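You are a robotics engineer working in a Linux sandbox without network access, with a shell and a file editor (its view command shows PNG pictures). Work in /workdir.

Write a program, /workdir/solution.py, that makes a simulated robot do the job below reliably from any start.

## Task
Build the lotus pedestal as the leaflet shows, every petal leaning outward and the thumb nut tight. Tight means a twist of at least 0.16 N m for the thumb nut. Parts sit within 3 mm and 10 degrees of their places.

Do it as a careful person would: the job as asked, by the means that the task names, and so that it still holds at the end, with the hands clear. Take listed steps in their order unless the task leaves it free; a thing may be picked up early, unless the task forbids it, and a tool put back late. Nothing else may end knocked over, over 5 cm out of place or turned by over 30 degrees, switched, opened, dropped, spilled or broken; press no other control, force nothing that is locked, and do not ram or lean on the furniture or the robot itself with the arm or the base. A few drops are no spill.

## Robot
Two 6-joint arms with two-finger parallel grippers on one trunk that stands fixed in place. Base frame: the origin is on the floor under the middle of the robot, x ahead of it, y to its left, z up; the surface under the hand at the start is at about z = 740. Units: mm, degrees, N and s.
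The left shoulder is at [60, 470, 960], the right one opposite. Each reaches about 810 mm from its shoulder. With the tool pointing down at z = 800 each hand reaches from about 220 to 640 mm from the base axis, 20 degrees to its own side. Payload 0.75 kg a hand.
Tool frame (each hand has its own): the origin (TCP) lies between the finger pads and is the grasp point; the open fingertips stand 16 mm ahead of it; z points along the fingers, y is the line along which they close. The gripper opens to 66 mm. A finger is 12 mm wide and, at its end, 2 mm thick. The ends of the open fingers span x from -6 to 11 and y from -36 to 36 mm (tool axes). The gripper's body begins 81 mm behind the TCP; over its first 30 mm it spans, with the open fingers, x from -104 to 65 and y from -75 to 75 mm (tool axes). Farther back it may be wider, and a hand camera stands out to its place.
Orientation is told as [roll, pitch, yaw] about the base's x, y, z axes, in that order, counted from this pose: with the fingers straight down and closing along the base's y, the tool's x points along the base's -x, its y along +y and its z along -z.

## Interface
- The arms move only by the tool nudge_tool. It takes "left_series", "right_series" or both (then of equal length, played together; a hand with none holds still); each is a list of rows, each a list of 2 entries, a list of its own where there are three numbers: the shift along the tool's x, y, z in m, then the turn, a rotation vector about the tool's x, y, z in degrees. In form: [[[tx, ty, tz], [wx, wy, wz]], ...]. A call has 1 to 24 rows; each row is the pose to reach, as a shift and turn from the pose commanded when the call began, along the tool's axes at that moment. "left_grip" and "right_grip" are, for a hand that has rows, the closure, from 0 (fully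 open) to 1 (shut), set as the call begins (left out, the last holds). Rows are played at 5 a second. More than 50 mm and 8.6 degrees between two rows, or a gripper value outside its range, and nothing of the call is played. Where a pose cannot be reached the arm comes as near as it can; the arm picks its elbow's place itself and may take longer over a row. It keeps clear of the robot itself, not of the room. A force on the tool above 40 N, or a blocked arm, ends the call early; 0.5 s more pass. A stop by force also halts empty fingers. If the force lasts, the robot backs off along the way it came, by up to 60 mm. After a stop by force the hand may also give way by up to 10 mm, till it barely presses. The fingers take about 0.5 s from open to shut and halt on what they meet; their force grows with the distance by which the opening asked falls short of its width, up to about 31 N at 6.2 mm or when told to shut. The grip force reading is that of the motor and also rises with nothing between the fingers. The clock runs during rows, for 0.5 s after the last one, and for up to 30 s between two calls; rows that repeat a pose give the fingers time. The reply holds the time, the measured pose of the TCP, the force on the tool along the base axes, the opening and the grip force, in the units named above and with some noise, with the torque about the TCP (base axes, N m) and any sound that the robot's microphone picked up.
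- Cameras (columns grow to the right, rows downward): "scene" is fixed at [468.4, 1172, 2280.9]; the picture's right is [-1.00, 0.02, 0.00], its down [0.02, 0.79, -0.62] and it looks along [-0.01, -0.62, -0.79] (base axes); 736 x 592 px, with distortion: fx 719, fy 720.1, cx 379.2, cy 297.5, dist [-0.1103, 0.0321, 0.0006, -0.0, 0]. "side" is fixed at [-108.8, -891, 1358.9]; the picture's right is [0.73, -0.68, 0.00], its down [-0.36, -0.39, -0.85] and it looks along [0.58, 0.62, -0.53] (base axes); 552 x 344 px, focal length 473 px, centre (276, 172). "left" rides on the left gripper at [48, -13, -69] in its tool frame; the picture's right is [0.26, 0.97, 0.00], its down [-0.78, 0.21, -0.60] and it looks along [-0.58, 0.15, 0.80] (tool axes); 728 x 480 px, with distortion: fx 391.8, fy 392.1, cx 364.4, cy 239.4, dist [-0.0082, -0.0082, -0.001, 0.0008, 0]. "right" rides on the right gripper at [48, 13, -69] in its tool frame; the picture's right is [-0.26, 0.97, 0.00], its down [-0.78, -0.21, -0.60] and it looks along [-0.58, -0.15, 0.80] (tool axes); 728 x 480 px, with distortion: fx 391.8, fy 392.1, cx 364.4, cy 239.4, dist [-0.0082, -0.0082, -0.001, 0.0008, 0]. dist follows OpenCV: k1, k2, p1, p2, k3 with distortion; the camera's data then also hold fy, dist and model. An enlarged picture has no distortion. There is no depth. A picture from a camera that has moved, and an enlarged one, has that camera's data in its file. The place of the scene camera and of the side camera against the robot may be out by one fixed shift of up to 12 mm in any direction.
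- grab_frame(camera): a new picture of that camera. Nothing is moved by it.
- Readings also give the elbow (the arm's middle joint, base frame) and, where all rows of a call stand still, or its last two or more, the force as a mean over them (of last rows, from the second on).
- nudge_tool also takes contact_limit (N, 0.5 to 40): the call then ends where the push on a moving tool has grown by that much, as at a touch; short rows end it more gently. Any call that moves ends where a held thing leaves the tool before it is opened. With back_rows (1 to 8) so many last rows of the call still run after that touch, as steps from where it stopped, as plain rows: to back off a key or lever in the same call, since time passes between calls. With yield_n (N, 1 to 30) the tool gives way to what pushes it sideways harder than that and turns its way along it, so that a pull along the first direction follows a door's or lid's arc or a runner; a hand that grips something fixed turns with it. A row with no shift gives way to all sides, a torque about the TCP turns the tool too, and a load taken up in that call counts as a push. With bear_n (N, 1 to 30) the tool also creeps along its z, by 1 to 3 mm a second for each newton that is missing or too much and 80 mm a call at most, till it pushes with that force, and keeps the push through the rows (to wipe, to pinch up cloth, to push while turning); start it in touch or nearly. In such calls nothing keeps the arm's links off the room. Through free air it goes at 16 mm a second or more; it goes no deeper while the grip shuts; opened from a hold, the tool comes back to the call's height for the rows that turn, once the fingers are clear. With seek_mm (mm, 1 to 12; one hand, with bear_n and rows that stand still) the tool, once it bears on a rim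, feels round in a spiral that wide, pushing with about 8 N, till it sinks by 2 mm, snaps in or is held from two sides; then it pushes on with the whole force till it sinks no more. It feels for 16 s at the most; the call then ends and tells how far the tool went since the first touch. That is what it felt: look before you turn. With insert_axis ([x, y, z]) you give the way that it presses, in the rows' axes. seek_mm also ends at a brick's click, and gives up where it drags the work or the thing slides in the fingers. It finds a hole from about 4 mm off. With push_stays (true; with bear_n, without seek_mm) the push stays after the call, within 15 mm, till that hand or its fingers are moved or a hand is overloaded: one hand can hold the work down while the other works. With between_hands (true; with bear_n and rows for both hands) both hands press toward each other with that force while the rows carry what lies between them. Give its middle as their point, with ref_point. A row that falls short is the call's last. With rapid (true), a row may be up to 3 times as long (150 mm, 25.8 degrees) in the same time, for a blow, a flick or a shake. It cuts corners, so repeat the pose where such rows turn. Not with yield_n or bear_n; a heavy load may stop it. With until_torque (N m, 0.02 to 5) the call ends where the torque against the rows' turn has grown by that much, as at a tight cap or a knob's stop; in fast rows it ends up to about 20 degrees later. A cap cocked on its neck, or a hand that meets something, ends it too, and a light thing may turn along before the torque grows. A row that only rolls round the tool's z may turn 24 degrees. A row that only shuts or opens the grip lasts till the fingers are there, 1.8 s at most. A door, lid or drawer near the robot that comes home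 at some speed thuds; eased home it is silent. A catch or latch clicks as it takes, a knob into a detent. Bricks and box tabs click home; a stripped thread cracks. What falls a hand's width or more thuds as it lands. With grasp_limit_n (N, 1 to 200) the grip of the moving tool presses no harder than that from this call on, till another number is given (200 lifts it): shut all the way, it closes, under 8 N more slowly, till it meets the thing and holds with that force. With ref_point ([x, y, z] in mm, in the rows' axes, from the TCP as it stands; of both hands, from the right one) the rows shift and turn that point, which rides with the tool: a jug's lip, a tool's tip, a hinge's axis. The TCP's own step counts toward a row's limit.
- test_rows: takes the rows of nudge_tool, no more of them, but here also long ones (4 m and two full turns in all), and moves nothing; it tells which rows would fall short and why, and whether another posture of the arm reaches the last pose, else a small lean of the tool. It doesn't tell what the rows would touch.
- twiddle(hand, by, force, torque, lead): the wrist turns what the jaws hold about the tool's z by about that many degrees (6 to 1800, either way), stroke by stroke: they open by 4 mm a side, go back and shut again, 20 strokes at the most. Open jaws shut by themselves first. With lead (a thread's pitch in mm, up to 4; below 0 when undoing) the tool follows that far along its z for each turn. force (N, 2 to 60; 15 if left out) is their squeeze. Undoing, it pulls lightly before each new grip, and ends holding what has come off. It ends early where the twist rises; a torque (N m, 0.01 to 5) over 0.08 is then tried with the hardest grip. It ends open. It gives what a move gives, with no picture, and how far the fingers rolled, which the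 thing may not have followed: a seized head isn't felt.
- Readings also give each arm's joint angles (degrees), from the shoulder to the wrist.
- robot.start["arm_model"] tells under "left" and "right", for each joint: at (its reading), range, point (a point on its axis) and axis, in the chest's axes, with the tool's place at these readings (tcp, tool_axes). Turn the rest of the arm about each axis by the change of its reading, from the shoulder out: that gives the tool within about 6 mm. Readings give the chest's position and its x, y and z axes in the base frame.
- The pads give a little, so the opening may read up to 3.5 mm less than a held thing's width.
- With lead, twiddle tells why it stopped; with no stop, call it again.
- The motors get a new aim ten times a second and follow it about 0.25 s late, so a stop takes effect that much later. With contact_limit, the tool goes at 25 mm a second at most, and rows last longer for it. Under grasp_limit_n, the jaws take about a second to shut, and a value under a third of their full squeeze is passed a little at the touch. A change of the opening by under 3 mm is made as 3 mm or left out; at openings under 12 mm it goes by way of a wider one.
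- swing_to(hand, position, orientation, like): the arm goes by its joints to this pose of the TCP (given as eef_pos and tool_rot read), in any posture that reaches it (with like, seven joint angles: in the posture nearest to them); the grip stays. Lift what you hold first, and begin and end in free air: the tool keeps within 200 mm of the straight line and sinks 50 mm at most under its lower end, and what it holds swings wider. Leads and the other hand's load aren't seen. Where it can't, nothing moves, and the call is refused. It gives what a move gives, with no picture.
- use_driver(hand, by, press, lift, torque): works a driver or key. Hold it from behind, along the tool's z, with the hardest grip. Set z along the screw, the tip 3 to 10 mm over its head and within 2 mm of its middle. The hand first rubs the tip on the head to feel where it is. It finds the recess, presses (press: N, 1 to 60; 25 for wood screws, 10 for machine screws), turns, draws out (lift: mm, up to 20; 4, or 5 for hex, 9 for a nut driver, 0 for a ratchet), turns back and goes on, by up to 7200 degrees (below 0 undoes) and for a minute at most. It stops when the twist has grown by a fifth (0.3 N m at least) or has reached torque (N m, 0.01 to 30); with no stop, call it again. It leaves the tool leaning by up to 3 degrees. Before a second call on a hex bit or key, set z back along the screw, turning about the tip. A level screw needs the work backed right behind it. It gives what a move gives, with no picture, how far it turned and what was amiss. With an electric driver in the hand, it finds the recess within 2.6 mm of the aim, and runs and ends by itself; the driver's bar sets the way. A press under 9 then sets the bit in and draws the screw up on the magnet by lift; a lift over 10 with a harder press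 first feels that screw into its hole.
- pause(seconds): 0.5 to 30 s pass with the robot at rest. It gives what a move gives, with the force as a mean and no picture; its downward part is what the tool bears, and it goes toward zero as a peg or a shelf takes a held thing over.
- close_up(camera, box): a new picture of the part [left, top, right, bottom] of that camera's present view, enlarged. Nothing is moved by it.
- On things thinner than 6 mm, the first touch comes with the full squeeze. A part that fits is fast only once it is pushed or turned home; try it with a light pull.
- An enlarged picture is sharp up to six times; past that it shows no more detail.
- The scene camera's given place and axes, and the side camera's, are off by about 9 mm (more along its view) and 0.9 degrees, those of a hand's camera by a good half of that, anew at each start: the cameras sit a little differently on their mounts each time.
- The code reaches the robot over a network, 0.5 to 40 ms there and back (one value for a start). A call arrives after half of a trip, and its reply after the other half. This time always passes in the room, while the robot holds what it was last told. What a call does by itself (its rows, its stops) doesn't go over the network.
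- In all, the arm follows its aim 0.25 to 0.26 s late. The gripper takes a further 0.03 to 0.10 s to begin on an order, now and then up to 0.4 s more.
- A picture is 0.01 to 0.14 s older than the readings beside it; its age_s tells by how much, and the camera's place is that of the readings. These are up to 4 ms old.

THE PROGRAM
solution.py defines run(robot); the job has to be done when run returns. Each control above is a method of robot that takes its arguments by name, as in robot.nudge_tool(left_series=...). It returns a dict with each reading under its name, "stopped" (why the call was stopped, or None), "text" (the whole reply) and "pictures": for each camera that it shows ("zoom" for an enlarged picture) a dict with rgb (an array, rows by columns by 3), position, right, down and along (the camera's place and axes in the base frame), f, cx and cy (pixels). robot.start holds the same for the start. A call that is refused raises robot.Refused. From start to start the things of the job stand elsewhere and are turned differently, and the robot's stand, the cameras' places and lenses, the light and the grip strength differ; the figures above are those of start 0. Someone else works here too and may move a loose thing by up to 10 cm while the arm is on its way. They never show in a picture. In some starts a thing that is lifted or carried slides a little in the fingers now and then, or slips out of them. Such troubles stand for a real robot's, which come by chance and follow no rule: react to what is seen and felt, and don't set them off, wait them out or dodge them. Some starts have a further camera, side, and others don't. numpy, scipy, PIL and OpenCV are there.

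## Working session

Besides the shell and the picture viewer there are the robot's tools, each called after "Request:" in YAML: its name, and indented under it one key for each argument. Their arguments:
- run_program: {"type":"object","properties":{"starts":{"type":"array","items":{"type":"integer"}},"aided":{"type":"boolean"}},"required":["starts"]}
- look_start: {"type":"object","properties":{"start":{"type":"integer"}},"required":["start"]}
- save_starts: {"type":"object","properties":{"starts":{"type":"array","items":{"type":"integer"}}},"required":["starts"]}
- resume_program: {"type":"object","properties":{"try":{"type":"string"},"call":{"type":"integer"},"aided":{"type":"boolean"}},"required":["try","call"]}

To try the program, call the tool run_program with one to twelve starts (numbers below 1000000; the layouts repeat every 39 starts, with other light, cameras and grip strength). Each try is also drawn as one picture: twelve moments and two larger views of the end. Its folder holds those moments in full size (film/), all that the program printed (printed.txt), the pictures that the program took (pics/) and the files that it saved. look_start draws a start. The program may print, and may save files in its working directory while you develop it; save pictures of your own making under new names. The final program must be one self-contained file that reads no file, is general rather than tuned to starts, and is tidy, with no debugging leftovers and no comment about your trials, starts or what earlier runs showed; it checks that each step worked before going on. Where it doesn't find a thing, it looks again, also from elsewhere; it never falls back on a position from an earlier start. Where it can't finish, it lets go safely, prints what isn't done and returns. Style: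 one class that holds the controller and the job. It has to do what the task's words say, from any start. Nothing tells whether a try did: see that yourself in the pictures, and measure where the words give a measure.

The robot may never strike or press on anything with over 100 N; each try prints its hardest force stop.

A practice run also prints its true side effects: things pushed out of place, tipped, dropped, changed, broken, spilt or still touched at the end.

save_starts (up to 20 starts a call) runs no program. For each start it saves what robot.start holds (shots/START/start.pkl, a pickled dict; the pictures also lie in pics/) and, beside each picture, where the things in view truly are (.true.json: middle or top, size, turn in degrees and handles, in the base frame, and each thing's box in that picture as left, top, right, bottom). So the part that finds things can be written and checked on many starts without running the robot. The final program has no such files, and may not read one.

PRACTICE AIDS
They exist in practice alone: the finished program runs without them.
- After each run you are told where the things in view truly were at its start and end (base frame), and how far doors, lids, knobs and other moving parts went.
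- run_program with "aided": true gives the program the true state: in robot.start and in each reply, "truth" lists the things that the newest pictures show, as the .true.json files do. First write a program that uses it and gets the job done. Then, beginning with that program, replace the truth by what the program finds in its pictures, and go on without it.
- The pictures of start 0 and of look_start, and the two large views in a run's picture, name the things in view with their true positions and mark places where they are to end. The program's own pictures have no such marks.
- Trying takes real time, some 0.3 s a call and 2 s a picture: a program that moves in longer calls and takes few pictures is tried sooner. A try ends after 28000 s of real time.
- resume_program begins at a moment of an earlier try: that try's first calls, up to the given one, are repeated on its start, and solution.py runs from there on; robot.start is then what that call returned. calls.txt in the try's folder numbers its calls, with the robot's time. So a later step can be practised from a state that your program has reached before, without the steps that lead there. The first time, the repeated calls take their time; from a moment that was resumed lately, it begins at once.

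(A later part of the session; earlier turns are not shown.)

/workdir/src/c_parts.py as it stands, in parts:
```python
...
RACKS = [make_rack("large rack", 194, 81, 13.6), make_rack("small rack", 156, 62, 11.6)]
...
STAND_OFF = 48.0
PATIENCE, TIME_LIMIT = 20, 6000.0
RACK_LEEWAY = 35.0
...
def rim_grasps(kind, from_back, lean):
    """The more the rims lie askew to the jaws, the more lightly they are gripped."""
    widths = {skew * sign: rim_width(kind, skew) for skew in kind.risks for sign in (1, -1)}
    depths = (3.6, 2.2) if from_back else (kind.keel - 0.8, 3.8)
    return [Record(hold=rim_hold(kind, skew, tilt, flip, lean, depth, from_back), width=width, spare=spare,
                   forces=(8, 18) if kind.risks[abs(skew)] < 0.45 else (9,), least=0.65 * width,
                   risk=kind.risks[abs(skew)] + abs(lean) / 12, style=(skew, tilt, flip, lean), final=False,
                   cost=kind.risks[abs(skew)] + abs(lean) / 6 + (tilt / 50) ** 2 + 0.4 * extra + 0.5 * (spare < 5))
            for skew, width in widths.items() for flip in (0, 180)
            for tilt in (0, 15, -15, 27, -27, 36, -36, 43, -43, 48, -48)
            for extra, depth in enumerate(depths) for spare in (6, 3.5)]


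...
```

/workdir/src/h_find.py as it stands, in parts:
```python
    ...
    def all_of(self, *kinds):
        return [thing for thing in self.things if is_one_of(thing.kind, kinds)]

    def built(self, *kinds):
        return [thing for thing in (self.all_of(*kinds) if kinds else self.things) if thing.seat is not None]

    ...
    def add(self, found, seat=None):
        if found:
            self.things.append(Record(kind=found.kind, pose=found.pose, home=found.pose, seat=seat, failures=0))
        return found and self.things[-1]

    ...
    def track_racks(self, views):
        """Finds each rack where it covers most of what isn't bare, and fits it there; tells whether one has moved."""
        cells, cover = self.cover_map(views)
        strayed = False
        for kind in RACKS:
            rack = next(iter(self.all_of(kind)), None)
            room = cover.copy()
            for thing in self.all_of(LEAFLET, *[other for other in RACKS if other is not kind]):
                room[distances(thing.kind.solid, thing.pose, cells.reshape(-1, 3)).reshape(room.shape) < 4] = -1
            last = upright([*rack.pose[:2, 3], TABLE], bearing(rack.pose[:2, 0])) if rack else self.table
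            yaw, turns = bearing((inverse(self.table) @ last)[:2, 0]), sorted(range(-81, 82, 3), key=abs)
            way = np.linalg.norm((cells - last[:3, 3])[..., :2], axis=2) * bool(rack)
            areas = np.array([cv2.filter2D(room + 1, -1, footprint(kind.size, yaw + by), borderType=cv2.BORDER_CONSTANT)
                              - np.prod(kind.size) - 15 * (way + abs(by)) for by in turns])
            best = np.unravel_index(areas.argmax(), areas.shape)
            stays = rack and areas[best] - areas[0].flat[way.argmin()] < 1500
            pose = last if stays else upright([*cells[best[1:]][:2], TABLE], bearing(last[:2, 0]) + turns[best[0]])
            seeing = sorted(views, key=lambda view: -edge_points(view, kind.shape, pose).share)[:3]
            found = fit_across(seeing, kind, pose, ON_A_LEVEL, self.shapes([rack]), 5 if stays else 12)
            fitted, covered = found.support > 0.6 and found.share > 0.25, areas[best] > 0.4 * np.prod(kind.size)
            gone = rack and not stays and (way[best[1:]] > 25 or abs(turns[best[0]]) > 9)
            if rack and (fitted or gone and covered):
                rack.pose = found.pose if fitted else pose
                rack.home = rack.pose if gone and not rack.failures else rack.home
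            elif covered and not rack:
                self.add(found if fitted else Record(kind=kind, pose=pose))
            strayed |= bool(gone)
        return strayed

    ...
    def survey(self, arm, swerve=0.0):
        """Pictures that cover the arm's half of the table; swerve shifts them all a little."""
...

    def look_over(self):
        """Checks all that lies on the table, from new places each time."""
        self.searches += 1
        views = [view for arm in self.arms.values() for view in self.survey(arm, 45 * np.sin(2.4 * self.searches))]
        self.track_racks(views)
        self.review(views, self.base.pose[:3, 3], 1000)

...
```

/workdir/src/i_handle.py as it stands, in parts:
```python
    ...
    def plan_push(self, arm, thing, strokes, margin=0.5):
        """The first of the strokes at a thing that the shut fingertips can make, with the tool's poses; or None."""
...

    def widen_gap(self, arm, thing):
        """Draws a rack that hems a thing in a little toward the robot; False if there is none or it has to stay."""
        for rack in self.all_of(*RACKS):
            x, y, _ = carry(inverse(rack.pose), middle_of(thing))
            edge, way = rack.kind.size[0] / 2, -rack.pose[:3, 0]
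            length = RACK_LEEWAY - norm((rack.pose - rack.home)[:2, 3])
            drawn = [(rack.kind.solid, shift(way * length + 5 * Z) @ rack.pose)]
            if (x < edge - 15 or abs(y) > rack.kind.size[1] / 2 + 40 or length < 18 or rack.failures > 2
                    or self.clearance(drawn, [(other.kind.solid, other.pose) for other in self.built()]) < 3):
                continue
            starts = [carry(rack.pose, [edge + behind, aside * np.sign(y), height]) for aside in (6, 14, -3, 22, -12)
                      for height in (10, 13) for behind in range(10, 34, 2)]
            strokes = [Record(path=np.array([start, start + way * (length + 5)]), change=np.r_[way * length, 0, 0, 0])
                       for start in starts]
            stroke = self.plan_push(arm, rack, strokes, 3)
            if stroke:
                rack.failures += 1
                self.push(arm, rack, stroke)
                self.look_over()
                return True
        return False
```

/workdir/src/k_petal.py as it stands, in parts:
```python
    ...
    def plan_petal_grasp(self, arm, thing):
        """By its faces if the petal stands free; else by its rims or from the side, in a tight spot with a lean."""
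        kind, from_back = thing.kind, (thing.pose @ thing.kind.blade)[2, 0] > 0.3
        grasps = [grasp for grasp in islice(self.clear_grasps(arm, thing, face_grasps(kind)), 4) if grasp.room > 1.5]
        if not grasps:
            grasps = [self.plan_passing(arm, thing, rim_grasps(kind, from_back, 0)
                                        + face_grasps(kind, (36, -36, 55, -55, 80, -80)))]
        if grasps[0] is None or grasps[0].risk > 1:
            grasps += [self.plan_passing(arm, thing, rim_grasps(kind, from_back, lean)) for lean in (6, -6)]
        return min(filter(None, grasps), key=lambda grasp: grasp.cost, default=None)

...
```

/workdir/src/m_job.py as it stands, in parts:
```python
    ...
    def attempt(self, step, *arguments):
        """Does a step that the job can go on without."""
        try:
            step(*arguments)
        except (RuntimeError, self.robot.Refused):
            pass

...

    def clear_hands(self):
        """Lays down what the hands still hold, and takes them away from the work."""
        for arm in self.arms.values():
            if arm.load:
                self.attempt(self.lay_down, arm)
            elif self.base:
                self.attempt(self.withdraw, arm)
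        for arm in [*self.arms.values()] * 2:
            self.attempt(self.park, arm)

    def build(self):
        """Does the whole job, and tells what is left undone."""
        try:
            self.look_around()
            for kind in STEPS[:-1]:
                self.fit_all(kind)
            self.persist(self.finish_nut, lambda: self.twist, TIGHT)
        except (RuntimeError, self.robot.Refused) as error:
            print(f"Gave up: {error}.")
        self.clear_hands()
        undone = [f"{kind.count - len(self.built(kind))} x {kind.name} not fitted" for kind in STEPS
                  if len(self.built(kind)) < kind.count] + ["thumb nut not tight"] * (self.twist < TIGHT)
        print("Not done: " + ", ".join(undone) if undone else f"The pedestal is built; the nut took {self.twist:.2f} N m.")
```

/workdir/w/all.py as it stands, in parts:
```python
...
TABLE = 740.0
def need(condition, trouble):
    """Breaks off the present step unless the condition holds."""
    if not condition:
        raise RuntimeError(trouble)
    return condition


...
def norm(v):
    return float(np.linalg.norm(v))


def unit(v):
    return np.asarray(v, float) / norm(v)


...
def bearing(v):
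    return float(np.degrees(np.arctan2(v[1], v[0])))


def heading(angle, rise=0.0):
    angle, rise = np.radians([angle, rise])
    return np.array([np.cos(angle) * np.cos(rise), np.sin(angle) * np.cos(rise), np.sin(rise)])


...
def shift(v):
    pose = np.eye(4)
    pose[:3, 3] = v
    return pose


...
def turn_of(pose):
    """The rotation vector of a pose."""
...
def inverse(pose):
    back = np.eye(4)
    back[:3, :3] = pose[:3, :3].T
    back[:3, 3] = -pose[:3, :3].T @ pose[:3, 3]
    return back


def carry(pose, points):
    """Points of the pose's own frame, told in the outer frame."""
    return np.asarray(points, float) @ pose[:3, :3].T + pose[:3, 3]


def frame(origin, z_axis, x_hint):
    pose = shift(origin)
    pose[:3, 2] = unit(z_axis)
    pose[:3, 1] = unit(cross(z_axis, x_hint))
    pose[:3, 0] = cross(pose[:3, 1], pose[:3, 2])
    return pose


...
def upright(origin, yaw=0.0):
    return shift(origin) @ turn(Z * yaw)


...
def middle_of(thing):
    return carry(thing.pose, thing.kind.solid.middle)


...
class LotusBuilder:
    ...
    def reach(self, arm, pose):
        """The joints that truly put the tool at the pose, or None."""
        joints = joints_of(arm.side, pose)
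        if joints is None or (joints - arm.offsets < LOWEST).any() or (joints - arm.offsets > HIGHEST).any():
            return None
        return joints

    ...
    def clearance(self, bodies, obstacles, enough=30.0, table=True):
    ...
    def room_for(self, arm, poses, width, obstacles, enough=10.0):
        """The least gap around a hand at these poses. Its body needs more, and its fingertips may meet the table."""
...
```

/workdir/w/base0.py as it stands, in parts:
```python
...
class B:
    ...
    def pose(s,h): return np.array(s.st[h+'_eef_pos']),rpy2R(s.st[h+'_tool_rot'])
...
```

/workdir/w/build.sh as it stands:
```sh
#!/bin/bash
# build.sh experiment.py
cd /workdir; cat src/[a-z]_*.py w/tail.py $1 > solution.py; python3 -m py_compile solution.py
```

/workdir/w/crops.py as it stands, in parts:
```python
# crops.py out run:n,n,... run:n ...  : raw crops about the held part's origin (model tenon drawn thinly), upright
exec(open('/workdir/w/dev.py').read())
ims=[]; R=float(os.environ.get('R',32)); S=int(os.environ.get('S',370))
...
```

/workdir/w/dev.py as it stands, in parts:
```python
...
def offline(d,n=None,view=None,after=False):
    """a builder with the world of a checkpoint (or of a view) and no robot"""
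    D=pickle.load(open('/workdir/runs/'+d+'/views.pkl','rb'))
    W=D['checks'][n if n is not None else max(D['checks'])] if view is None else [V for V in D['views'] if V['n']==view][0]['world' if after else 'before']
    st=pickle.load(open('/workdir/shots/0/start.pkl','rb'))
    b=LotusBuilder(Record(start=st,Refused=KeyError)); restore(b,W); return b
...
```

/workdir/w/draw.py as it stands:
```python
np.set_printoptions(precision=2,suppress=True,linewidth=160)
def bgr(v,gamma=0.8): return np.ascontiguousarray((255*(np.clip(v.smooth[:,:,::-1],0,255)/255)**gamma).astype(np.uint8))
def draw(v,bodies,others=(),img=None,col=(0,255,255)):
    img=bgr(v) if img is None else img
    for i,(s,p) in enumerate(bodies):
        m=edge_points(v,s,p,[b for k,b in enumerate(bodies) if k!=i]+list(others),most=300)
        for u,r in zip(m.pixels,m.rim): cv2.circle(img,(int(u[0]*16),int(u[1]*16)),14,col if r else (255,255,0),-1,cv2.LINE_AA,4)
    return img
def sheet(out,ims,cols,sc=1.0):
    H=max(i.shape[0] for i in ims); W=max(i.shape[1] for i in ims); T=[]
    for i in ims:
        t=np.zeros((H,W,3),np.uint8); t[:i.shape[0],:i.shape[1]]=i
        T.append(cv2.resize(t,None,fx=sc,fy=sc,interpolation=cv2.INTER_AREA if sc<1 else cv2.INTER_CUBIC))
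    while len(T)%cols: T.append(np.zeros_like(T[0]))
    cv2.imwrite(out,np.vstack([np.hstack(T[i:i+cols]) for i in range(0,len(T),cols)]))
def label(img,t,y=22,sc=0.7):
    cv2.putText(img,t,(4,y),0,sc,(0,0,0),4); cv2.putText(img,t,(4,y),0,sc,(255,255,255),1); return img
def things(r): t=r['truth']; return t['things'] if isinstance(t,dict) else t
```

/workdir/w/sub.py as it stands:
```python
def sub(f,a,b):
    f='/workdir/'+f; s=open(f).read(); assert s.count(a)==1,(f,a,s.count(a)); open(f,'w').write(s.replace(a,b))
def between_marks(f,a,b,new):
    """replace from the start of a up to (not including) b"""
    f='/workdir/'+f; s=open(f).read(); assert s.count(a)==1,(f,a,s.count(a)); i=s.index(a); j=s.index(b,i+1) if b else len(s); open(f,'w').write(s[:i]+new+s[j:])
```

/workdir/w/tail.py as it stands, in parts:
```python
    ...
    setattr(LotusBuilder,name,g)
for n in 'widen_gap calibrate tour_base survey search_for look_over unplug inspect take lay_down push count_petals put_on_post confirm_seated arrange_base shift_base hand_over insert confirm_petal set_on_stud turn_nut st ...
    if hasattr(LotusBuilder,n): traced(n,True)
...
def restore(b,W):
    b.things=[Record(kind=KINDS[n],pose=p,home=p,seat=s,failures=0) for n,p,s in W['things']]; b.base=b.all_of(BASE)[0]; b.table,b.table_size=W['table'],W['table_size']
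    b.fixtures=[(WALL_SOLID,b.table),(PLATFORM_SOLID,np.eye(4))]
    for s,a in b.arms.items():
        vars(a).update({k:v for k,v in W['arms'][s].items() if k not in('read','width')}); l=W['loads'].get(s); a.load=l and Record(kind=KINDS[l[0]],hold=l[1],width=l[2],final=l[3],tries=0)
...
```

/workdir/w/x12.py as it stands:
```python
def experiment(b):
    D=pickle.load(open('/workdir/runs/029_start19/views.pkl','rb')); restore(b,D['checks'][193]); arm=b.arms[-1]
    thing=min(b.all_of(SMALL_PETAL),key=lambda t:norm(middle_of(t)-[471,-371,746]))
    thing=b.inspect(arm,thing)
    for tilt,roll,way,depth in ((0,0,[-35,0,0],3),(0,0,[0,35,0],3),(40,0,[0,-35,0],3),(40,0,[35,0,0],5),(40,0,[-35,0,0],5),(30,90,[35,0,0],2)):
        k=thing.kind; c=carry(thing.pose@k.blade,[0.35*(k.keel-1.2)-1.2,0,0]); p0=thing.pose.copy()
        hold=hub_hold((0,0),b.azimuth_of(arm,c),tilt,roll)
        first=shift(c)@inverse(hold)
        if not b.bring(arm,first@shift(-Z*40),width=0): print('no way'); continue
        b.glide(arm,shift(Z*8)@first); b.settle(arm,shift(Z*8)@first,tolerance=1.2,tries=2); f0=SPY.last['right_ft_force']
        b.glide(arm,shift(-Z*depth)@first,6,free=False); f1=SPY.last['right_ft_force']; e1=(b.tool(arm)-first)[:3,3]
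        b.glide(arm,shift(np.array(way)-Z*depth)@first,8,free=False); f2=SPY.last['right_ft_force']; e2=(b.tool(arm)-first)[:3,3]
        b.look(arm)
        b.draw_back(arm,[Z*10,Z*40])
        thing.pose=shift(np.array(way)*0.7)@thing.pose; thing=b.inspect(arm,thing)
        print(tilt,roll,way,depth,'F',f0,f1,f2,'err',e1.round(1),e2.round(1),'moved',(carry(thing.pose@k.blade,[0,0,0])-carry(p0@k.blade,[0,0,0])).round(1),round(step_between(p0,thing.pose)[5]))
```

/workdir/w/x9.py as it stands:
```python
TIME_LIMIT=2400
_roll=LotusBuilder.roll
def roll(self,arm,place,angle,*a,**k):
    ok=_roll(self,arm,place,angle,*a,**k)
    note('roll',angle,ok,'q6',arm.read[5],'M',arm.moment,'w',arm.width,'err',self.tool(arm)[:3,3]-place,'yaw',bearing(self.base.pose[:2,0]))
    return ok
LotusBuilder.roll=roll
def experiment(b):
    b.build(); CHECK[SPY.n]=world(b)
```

```bash
cd /workdir && cat > /tmp/e7.py <<'E'
exec(open('/workdir/w/sub.py').read())
between_marks('src/i_handle.py','    def widen_gap(',None,'''    def slide_rack(self, arm, rack, length, flank=1):
        """Pushes a rack that far along its own x, by an edge's middle or a little toward a flank; False if it can't."""
        sense, pushed_rack = np.sign(length), [(rack.kind.solid, rack.pose @ shift([length, 0, 5]))]
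        if self.clearance(pushed_rack, self.fixtures + [(thing.kind.solid, thing.pose) for thing in self.built()]) < 3:
            return False
        way = rack.pose[:3, 0] * sense
        starts = [carry(rack.pose, [-sense * (rack.kind.size[0] / 2 + gap), aside * flank, height])
                  for aside in (4, 12, -4, 20, -12) for height in (10, 13) for gap in range(8, 34, 2)]
        strokes = [Record(path=np.array([start, start + way * (abs(length) + 5)]), change=np.r_[way * abs(length), 0, 0, 0])
                   for start in starts]
        stroke = self.plan_push(arm, rack, strokes, 3)
        if stroke:
            self.push(arm, rack, stroke)
            self.look_over(arm)
        return stroke is not None

    def widen_gap(self, arm, thing):
        """Draws a rack that hems a thing in a little toward the robot; False if there is none or it has to stay."""
        for rack in self.all_of(*RACKS):
            x, y, _ = carry(inverse(rack.pose), middle_of(thing))
            length = RACK_LEEWAY - norm((rack.pose - rack.home)[:2, 3])
            if x > rack.kind.size[0] / 2 - 15 and abs(y) < rack.kind.size[1] / 2 + 40 and length > 18:
                rack.drawn = True
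                return self.slide_rack(arm, rack, -length, np.sign(y))
        return False

    def put_back(self, rack):
        """Pushes a rack that was drawn forward back to where it stood."""
        arm = self.arms[1 if rack.pose[1, 3] > 0 else -1]
        self.look_over(arm)
        length = min((inverse(rack.pose) @ rack.home)[0, 3], RACK_LEEWAY)
        need(length < 15 or self.slide_rack(arm, rack, length), f"the {rack.kind.name} can't be put back")
''')
sub('src/h_find.py','''Record(kind=found.kind, pose=found.pose, home=found.pose, seat=seat, failures=0))''','''Record(kind=found.kind, pose=found.pose, seat=seat, failures=0, home=found.pose, drawn=False))''')
sub('src/h_find.py','''if gone and not rack.failures else''','''if gone and not rack.drawn else''')
sub('src/h_find.py','''    def look_over(self):
        """Checks all that lies on the table, from new places each time."""
        self.searches += 1
        views = [view for arm in self.arms.values() for view in self.survey(arm, 45 * np.sin(2.4 * self.searches))]
''','''    def look_over(self, *arms):
        """Checks all that lies on the table, or on these arms' sides of it, from new places each time."""
        self.searches += 1
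        views = [view for arm in arms or self.arms.values() for view in self.survey(arm, 45 * np.sin(2.4 * self.searches))]
''')
sub('src/m_job.py','''            print(f"Gave up: {error}.")
''','''            print(f"Gave up: {error}.")
        self.clear_hands()
        for rack in [rack for rack in self.all_of(*RACKS) if rack.drawn]:
            self.attempt(self.put_back, rack)
''')
sub('src/c_parts.py','''risk=kind.risks[abs(skew)] + abs(lean) / 12, style''','''risk=kind.risks[abs(skew)] + 1.6 * bool(lean), style''')
sub('src/c_parts.py','''cost=kind.risks[abs(skew)] + abs(lean) / 6 +''','''cost=kind.risks[abs(skew)] + 1.8 * bool(lean) +''')
sub('src/c_parts.py','PATIENCE, TIME_LIMIT = 20, 6000.0','PATIENCE, TIME_LIMIT = 20, 3600.0')
sub('src/k_petal.py','''grasps[0].risk > 1:''','''grasps[0].risk > 2:''')
sub('w/dev.py',"home=p,seat=s","home=p,drawn=False,seat=s")
sub('w/tail.py',"home=p,seat=s","home=p,drawn=False,seat=s")
sub('w/tail.py',"'widen_gap calibrate","'slide_rack put_back calibrate")
E
python3 /tmp/e7.py; sed -n '/def build/,$p' src/m_job.py; cat > /tmp/p7.py <<'E'
exec(open('/workdir/w/dev.py').read())
np.set_printoptions(precision=1,suppress=True,linewidth=200)
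for run in ('029_start10','029_start19','029_start25','029_start27','029_start28'):
    b=offline(run)
    for a in b.arms.values(): a.read=b.reach(a,frame([400, 400 * a.side, 1020], -Z, heading(180 - 12 * a.side)))-a.offsets
    b.look_over=lambda *a:None
    def push(arm,rack,s):
        body=[(rack.kind.solid,rack.pose)]; way=unit(s.change[:3])
        print(run,'push',rack.kind.name,carry(inverse(rack.pose),s.path).ravel(),'z',s.poses[0][:3,2],'y',s.poses[0][:3,1],'touch after',next(k for k in range(60) if b.room_for(arm,[shift(way*k-1.5*Z)@s.poses[0]],0,body)<=0.1))
    b.push=push
    for r in b.all_of(*RACKS):
        r.pose=r.pose@shift(-X*30); b.put_back(r)
E
python3 /tmp/p7.py
```

```text
    def build(self):
        """Does the whole job, and tells what is left undone."""
        try:
            self.look_around()
            for kind in STEPS[:-1]:
                self.fit_all(kind)
            self.persist(self.finish_nut, lambda: self.twist, TIGHT)
        except (RuntimeError, self.robot.Refused) as error:
            print(f"Gave up: {error}.")
        self.clear_hands()
        for rack in [rack for rack in self.all_of(*RACKS) if rack.drawn]:
            self.attempt(self.put_back, rack)
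        self.clear_hands()
        undone = [f"{kind.count - len(self.built(kind))} x {kind.name} not fitted" for kind in STEPS
                  if len(self.built(kind)) < kind.count] + ["thumb nut not tight"] * (self.twist < TIGHT)
        print("Not done: " + ", ".join(undone) if undone else f"The pedestal is built; the nut took {self.twist:.2f} N m.")Traceback (most recent call last):
  File "/tmp/p7.py", line 12, in <module>
    r.pose=r.pose@shift(-X*30); b.put_back(r)
                                ~~~~~~~~~~^^^
  File "/workdir/w/all.py", line 1974, in put_back
    need(length < 15 or self.slide_rack(arm, rack, length), f"the {rack.kind.name} can't be put back")
    ~~~~^^^^^^^^^^^^^^^^^^^^^^^^^^^^^^^^^^^^^^^^^^^^^^^^^^^^^^^^^^^^^^^^^^^^^^^^^^^^^^^^^^^^^^^^^^^^^^
  File "/workdir/w/all.py", line 18, in need
    raise RuntimeError(trouble)
RuntimeError: the large rack can't be put back
```

```bash
cd /workdir && cat > /tmp/p8.py <<'E'
exec(open('/workdir/w/dev.py').read())
np.set_printoptions(precision=1,suppress=True,linewidth=200)
b=offline('029_start10')
for r in b.all_of(*RACKS):
    print(r.kind.name,r.pose[:3,3],turn_of(r.pose),b.clearance([(r.kind.solid,r.pose@shift([0,0,5]))],[]),b.clearance([(r.kind.solid,r.pose@shift([0,0,5]))],b.fixtures))
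print([ (t.kind.name,t.seat is None) for t in b.things][:6])
E
python3 /tmp/p8.py
```

```text
large rack [619.1 299.9 738.3] [ 0.  -0.5 -1.1] 2.7126445085586965 2.7126445085586965
small rack [ 612.8 -390.1  739.9] [ 0.  -0.1 -0.4] 4.804828879417869 4.804828879417869
[('base', False), ('leaflet', True), ('large rack', True), ('small rack', True), ('petal skirt', False), ('ribbed bead', False)]
```

```bash
cd /workdir && cat > /tmp/e8.py <<'E'
exec(open('/workdir/w/sub.py').read())
between_marks('src/i_handle.py','''        sense, pushed_rack =''','''        strokes = [Record(path=np.array([start, start + way''','''        pose, sense = upright([*rack.pose[:2, 3], TABLE], bearing(rack.pose[:2, 0])), np.sign(length)
        fixed = self.fixtures + [(thing.kind.solid, thing.pose) for thing in self.built()]
        if self.clearance([(rack.kind.solid, pose @ shift(X * length))], fixed, table=False) < 3:
            return False
        way = pose[:3, 0] * sense
        starts = [carry(pose, [-sense * (rack.kind.size[0] / 2 + gap), aside * flank, height])
                  for aside in (4, 12, -4, 20, -12) for height in (10, 13) for gap in range(8, 34, 2)]
''')
sub('src/m_job.py','''        self.clear_hands()
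        for rack in [rack for rack in self.all_of(*RACKS) if rack.drawn]:
            self.attempt(self.put_back, rack)
        self.clear_hands()
''','''        self.tidy_up()
''')
between_marks('src/m_job.py','    def clear_hands(','    def build(','''    def tidy_up(self):
        """Lays down what the hands still hold, puts the racks back, and takes the hands away from the work."""
        for arm in self.arms.values():
            if arm.load:
                self.attempt(self.lay_down, arm)
            elif self.base:
                self.attempt(self.withdraw, arm)
        for rack in self.all_of(*RACKS):
            if rack.drawn:
                self.attempt(self.put_back, rack)
        for arm in [*self.arms.values()] * 2:
            self.attempt(self.park, arm)

''')
E
python3 /tmp/e8.py; python3 /tmp/p7.py; python3 w/lint.py; grep -n "look_over\|clear_hands" src/*.py
```

```text
029_start10 push large rack [-71.9   4.   12.6 -36.9   4.   12.3] z [ 0.2 -0.1 -1. ] y [0.3 1.  0. ] touch after 2
029_start10 push small rack [-72.    4.   10.2 -37.    4.   10.2] z [ 0.2 -0.  -1. ] y [0.1 1.  0. ] touch after 3
029_start19 push large rack [-72.    4.    9.7 -37.    4.    9.8] z [ 0.2 -0.  -1. ] y [0.1 1.  0. ] touch after 2
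029_start19 push small rack [-72.    4.    9.7 -37.    4.    9.6] z [ 0.2 -0.  -1. ] y [0.2 1.  0. ] touch after 2
029_start25 push large rack [-72.    4.   10.4 -37.    4.   10.5] z [ 0.2 -0.  -1. ] y [0.2 1.  0. ] touch after 2
029_start25 push small rack [-72.    4.   11.5 -37.    4.   11.6] z [ 0.2  0.  -1. ] y [-0.  1.  0.] touch after 3
029_start27 push large rack [-72.1   4.   10.6 -37.1   4.   10.8] z [ 0.2 -0.  -1. ] y [0.1 1.  0. ] touch after 3
029_start27 push small rack [-72.    4.   10.  -37.    4.    9.9] z [ 0.2 -0.  -1. ] y [0.1 1.  0. ] touch after 3
029_start28 push large rack [-72.    4.   10.6 -37.    4.   10.5] z [ 0.2 -0.  -1. ] y [0.1 1.  0. ] touch after 2
029_start28 push small rack [-72.   4.  10. -37.   4.  10.] z [ 0.2  0.1 -1. ] y [-0.   1.   0.1] touch after 2
undefined []
unused ['LotusBuilder']
self? set() unused methods {'build'}
long 9 lines 2731
src/h_find.py:192:    def look_over(self, *arms):
src/h_find.py:200:        self.look_over()
src/i_handle.py:12:            self.look_over()
src/i_handle.py:273:            self.look_over(arm)
src/i_handle.py:289:        self.look_over(arm)
src/m_job.py:20:                self.look_over()
```

```bash
cd /workdir && grep -nE "turn_nut|roll|tighten|straddle|!!|sight_nut|grip " runs/029_start29/log.txt | awk -F'[][]' '{split($2,a," "); if (a[1]>900) print}' | sed -n '/turn_nut/,$p' | cut -d: -f2- | cut -c1-150 | head -150
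```

```text
[1054 1678s] > turn_nut
[1058 1680s]  sight_nut left -> thumb nut@[400.2 -76.5 938.0]
[1058 1680s]  > straddle right thumb nut@[400.2 -76.5 938.0] -155.00
[1062 1687s]  grip right -> 26.60
[1063 1688s]  > tighten right [398.9 -77.3 960.5]
[1067 1692s]  grip right -> 41.60
[1068 1692s]  sight_nut left -> thumb nut@[400.4 -75.2 937.9]
[1068 1692s]  > straddle right thumb nut@[400.4 -75.2 937.9] -155.00
[1071 1696s]  grip right -> 26.90
[1072 1697s]  > tighten right [400.1 -76.9 960.4]
[1076 1701s]  grip right -> 41.90
[1077 1701s]  sight_nut left -> thumb nut@[400.7 -74.7 937.9]
[1077 1701s]  > straddle right thumb nut@[400.7 -74.7 937.9] -155.00
[1080 1704s]  grip right -> 26.60
[1081 1705s]  > tighten right [401.3 -76.5 960.4]
[1085 1709s]  grip right -> 41.60
[1086 1709s]  sight_nut left -> thumb nut@[400.8 -73.9 937.8]
[1086 1709s]  > straddle right thumb nut@[400.8 -73.9 937.8] -155.00
[1089 1712s]  grip right -> 26.90
[1090 1714s]  > tighten right [401.5 -75.9 960.3]
[1094 1718s]  grip right -> 41.60
[1095 1718s]  sight_nut left -> thumb nut@[401.4 -72.4 937.8]
[1095 1718s]  > straddle right thumb nut@[401.4 -72.4 937.8] -155.00
[1099 1722s]  grip right -> 26.60
[1100 1724s]  > tighten right [401.8 -75.0 960.3]
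[1104 1727s]  grip right -> 41.60
[1105 1727s]  sight_nut left -> thumb nut@[401.6 -72.3 937.7]
[1105 1727s]  > straddle right thumb nut@[401.6 -72.3 937.7] -155.00
[1108 1731s]  grip right -> 26.60
[1109 1735s]  > tighten right [402.3 -74.6 960.2]
[1113 1739s]  grip right -> 41.60
[1114 1739s]  sight_nut left -> thumb nut@[403.0 -69.3 937.2]
[1114 1739s]  > straddle right thumb nut@[403.0 -69.3 937.2] -155.00
[1117 1744s]  grip right -> 26.60
[1118 1746s]  > tighten right [401.9 -71.7 959.7]
[1122 1750s]  grip right -> 41.90
[1123 1750s]  sight_nut left -> thumb nut@[403.3 -69.7 937.2]
[1123 1750s]  > straddle right thumb nut@[403.3 -69.7 937.2] -155.00
[1126 1754s]  grip right -> 26.60
[1127 1755s]  > tighten right [402.6 -70.9 959.7]
[1131 1759s]  grip right -> 41.60
[1132 1759s]  sight_nut left -> thumb nut@[403.3 -68.9 937.5]
[1132 1759s]  > straddle right thumb nut@[403.3 -68.9 937.5] -155.00
[1136 1764s]  grip right -> 26.60
[1137 1765s]  > tighten right [403.1 -71.1 960.0]
[1141 1769s]  grip right -> 41.60
[1143 1769s]  sight_nut left -> thumb nut@[403.0 -68.0 937.2]
[1143 1769s]  > straddle right thumb nut@[403.0 -68.0 937.2] -155.00
[1146 1774s]  grip right -> 26.60
[1148 1780s]  grip right -> 41.60
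[1150 1780s]  sight_nut left -> thumb nut@[405.0 -69.6 935.7]
[1150 1780s]  > straddle right thumb nut@[405.0 -69.6 935.7] -155.00
[1152 1785s]  grip right -> 26.60
[1154 1790s]  grip right -> 41.60
[1155 1790s]  sight_nut left -> thumb nut@[406.4 -68.3 935.2]
[1155 1790s]  > straddle right thumb nut@[406.4 -68.3 935.2] -155.00
[1158 1796s]  grip right -> 26.90
[1159 1798s]  > tighten right [405.3 -69.8 957.7]
[1163 1801s]  grip right -> 41.90
[1164 1801s]  sight_nut left -> thumb nut@[406.5 -67.6 935.2]
[1164 1801s]  > straddle right thumb nut@[406.5 -67.6 935.2] -155.00
[1167 1806s]  grip right -> 26.60
[1168 1808s]  > tighten right [406.3 -69.4 957.7]
[1172 1811s]  grip right -> 41.60
[1173 1811s]  sight_nut left -> thumb nut@[406.7 -67.0 934.9]
[1173 1811s]  > straddle right thumb nut@[406.7 -67.0 934.9] -155.00
[1176 1815s]  grip right -> 26.60
[1177 1816s]  > tighten right [407.1 -68.6 957.4]
[1181 1820s]  grip right -> 41.60
[1181 1820s]  !! turn_nut RuntimeError("the thumb nut doesn't get tight")
[1182 1820s] > turn_nut
[1186 1822s]  sight_nut left -> thumb nut@[408.0 -65.2 934.7]
[1186 1822s]  > straddle right thumb nut@[408.0 -65.2 934.7] -155.00
[1189 1826s]  grip right -> 26.20
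[1190 1827s]  > tighten right [408.1 -67.8 957.2]
[1194 1831s]  grip right -> 41.60
[1195 1831s]  sight_nut left -> thumb nut@[407.4 -65.2 934.5]
[1195 1831s]  > straddle right thumb nut@[407.4 -65.2 934.5] -155.00
[1199 1836s]  grip right -> 26.60
[1200 1840s]  > tighten right [408.6 -67.2 957.0]
[1204 1844s]  grip right -> 41.60
[1205 1844s]  sight_nut left -> thumb nut@[410.2 -62.3 934.1]
[1205 1844s]  > straddle right thumb nut@[410.2 -62.3 934.1] -155.00
[1209 1850s]  grip right -> 26.90
[1211 1856s]  grip right -> 41.90
[1212 1856s]  sight_nut left -> thumb nut@[410.5 -62.5 933.5]
[1212 1856s]  > straddle right thumb nut@[410.5 -62.5 933.5] -155.00
[1216 1862s]  grip right -> 26.60
[1217 1865s]  > tighten right [409.0 -64.1 956.0]
[1221 1868s]  grip right -> 42.60
[1222 1868s]  sight_nut left -> thumb nut@[410.1 -62.5 933.3]
[1222 1868s]  > straddle right thumb nut@[410.1 -62.5 933.3] -155.00
[1225 1872s]  grip right -> 26.60
[1226 1873s]  > tighten right [410.0 -64.0 955.8]
[1230 1877s]  grip right -> 41.60
[1231 1877s]  sight_nut left -> thumb nut@[410.5 -61.6 933.4]
[1231 1877s]  > straddle right thumb nut@[410.5 -61.6 933.4] -155.00
[1235 1881s]  grip right -> 26.90
[1236 1883s]  > tighten right [409.7 -63.1 955.9]
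[1240 1887s]  grip right -> 42.20
[1241 1887s]  sight_nut left -> thumb nut@[411.2 -60.9 933.5]
[1241 1887s]  > straddle right thumb nut@[411.2 -60.9 933.5] -155.00
[1244 1890s]  grip right -> 26.60
[1245 1893s]  > tighten right [410.8 -62.3 956.0]
[1249 1897s]  grip right -> 41.90
[1250 1897s]  sight_nut left -> thumb nut@[411.0 -59.6 933.2]
[1250 1897s]  > straddle right thumb nut@[411.0 -59.6 933.2] -155.00
[1253 1901s]  grip right -> 26.20
[1255 1908s]  > tighten right [411.6 -61.9 955.7]
[1261 1914s]  grip right -> 42.20
[1262 1915s]  grip right -> 56.30
[1264 1917s] grip right -> 56.30
```

```bash
cd /workdir && mkdir -p old/c10 && cp src/*.py old/c10/ && sed -i 's/TIME_LIMIT=2400/TIME_LIMIT=2700/' w/x9.py && bash w/build.sh w/x9.py
```

```text
(no output)
```

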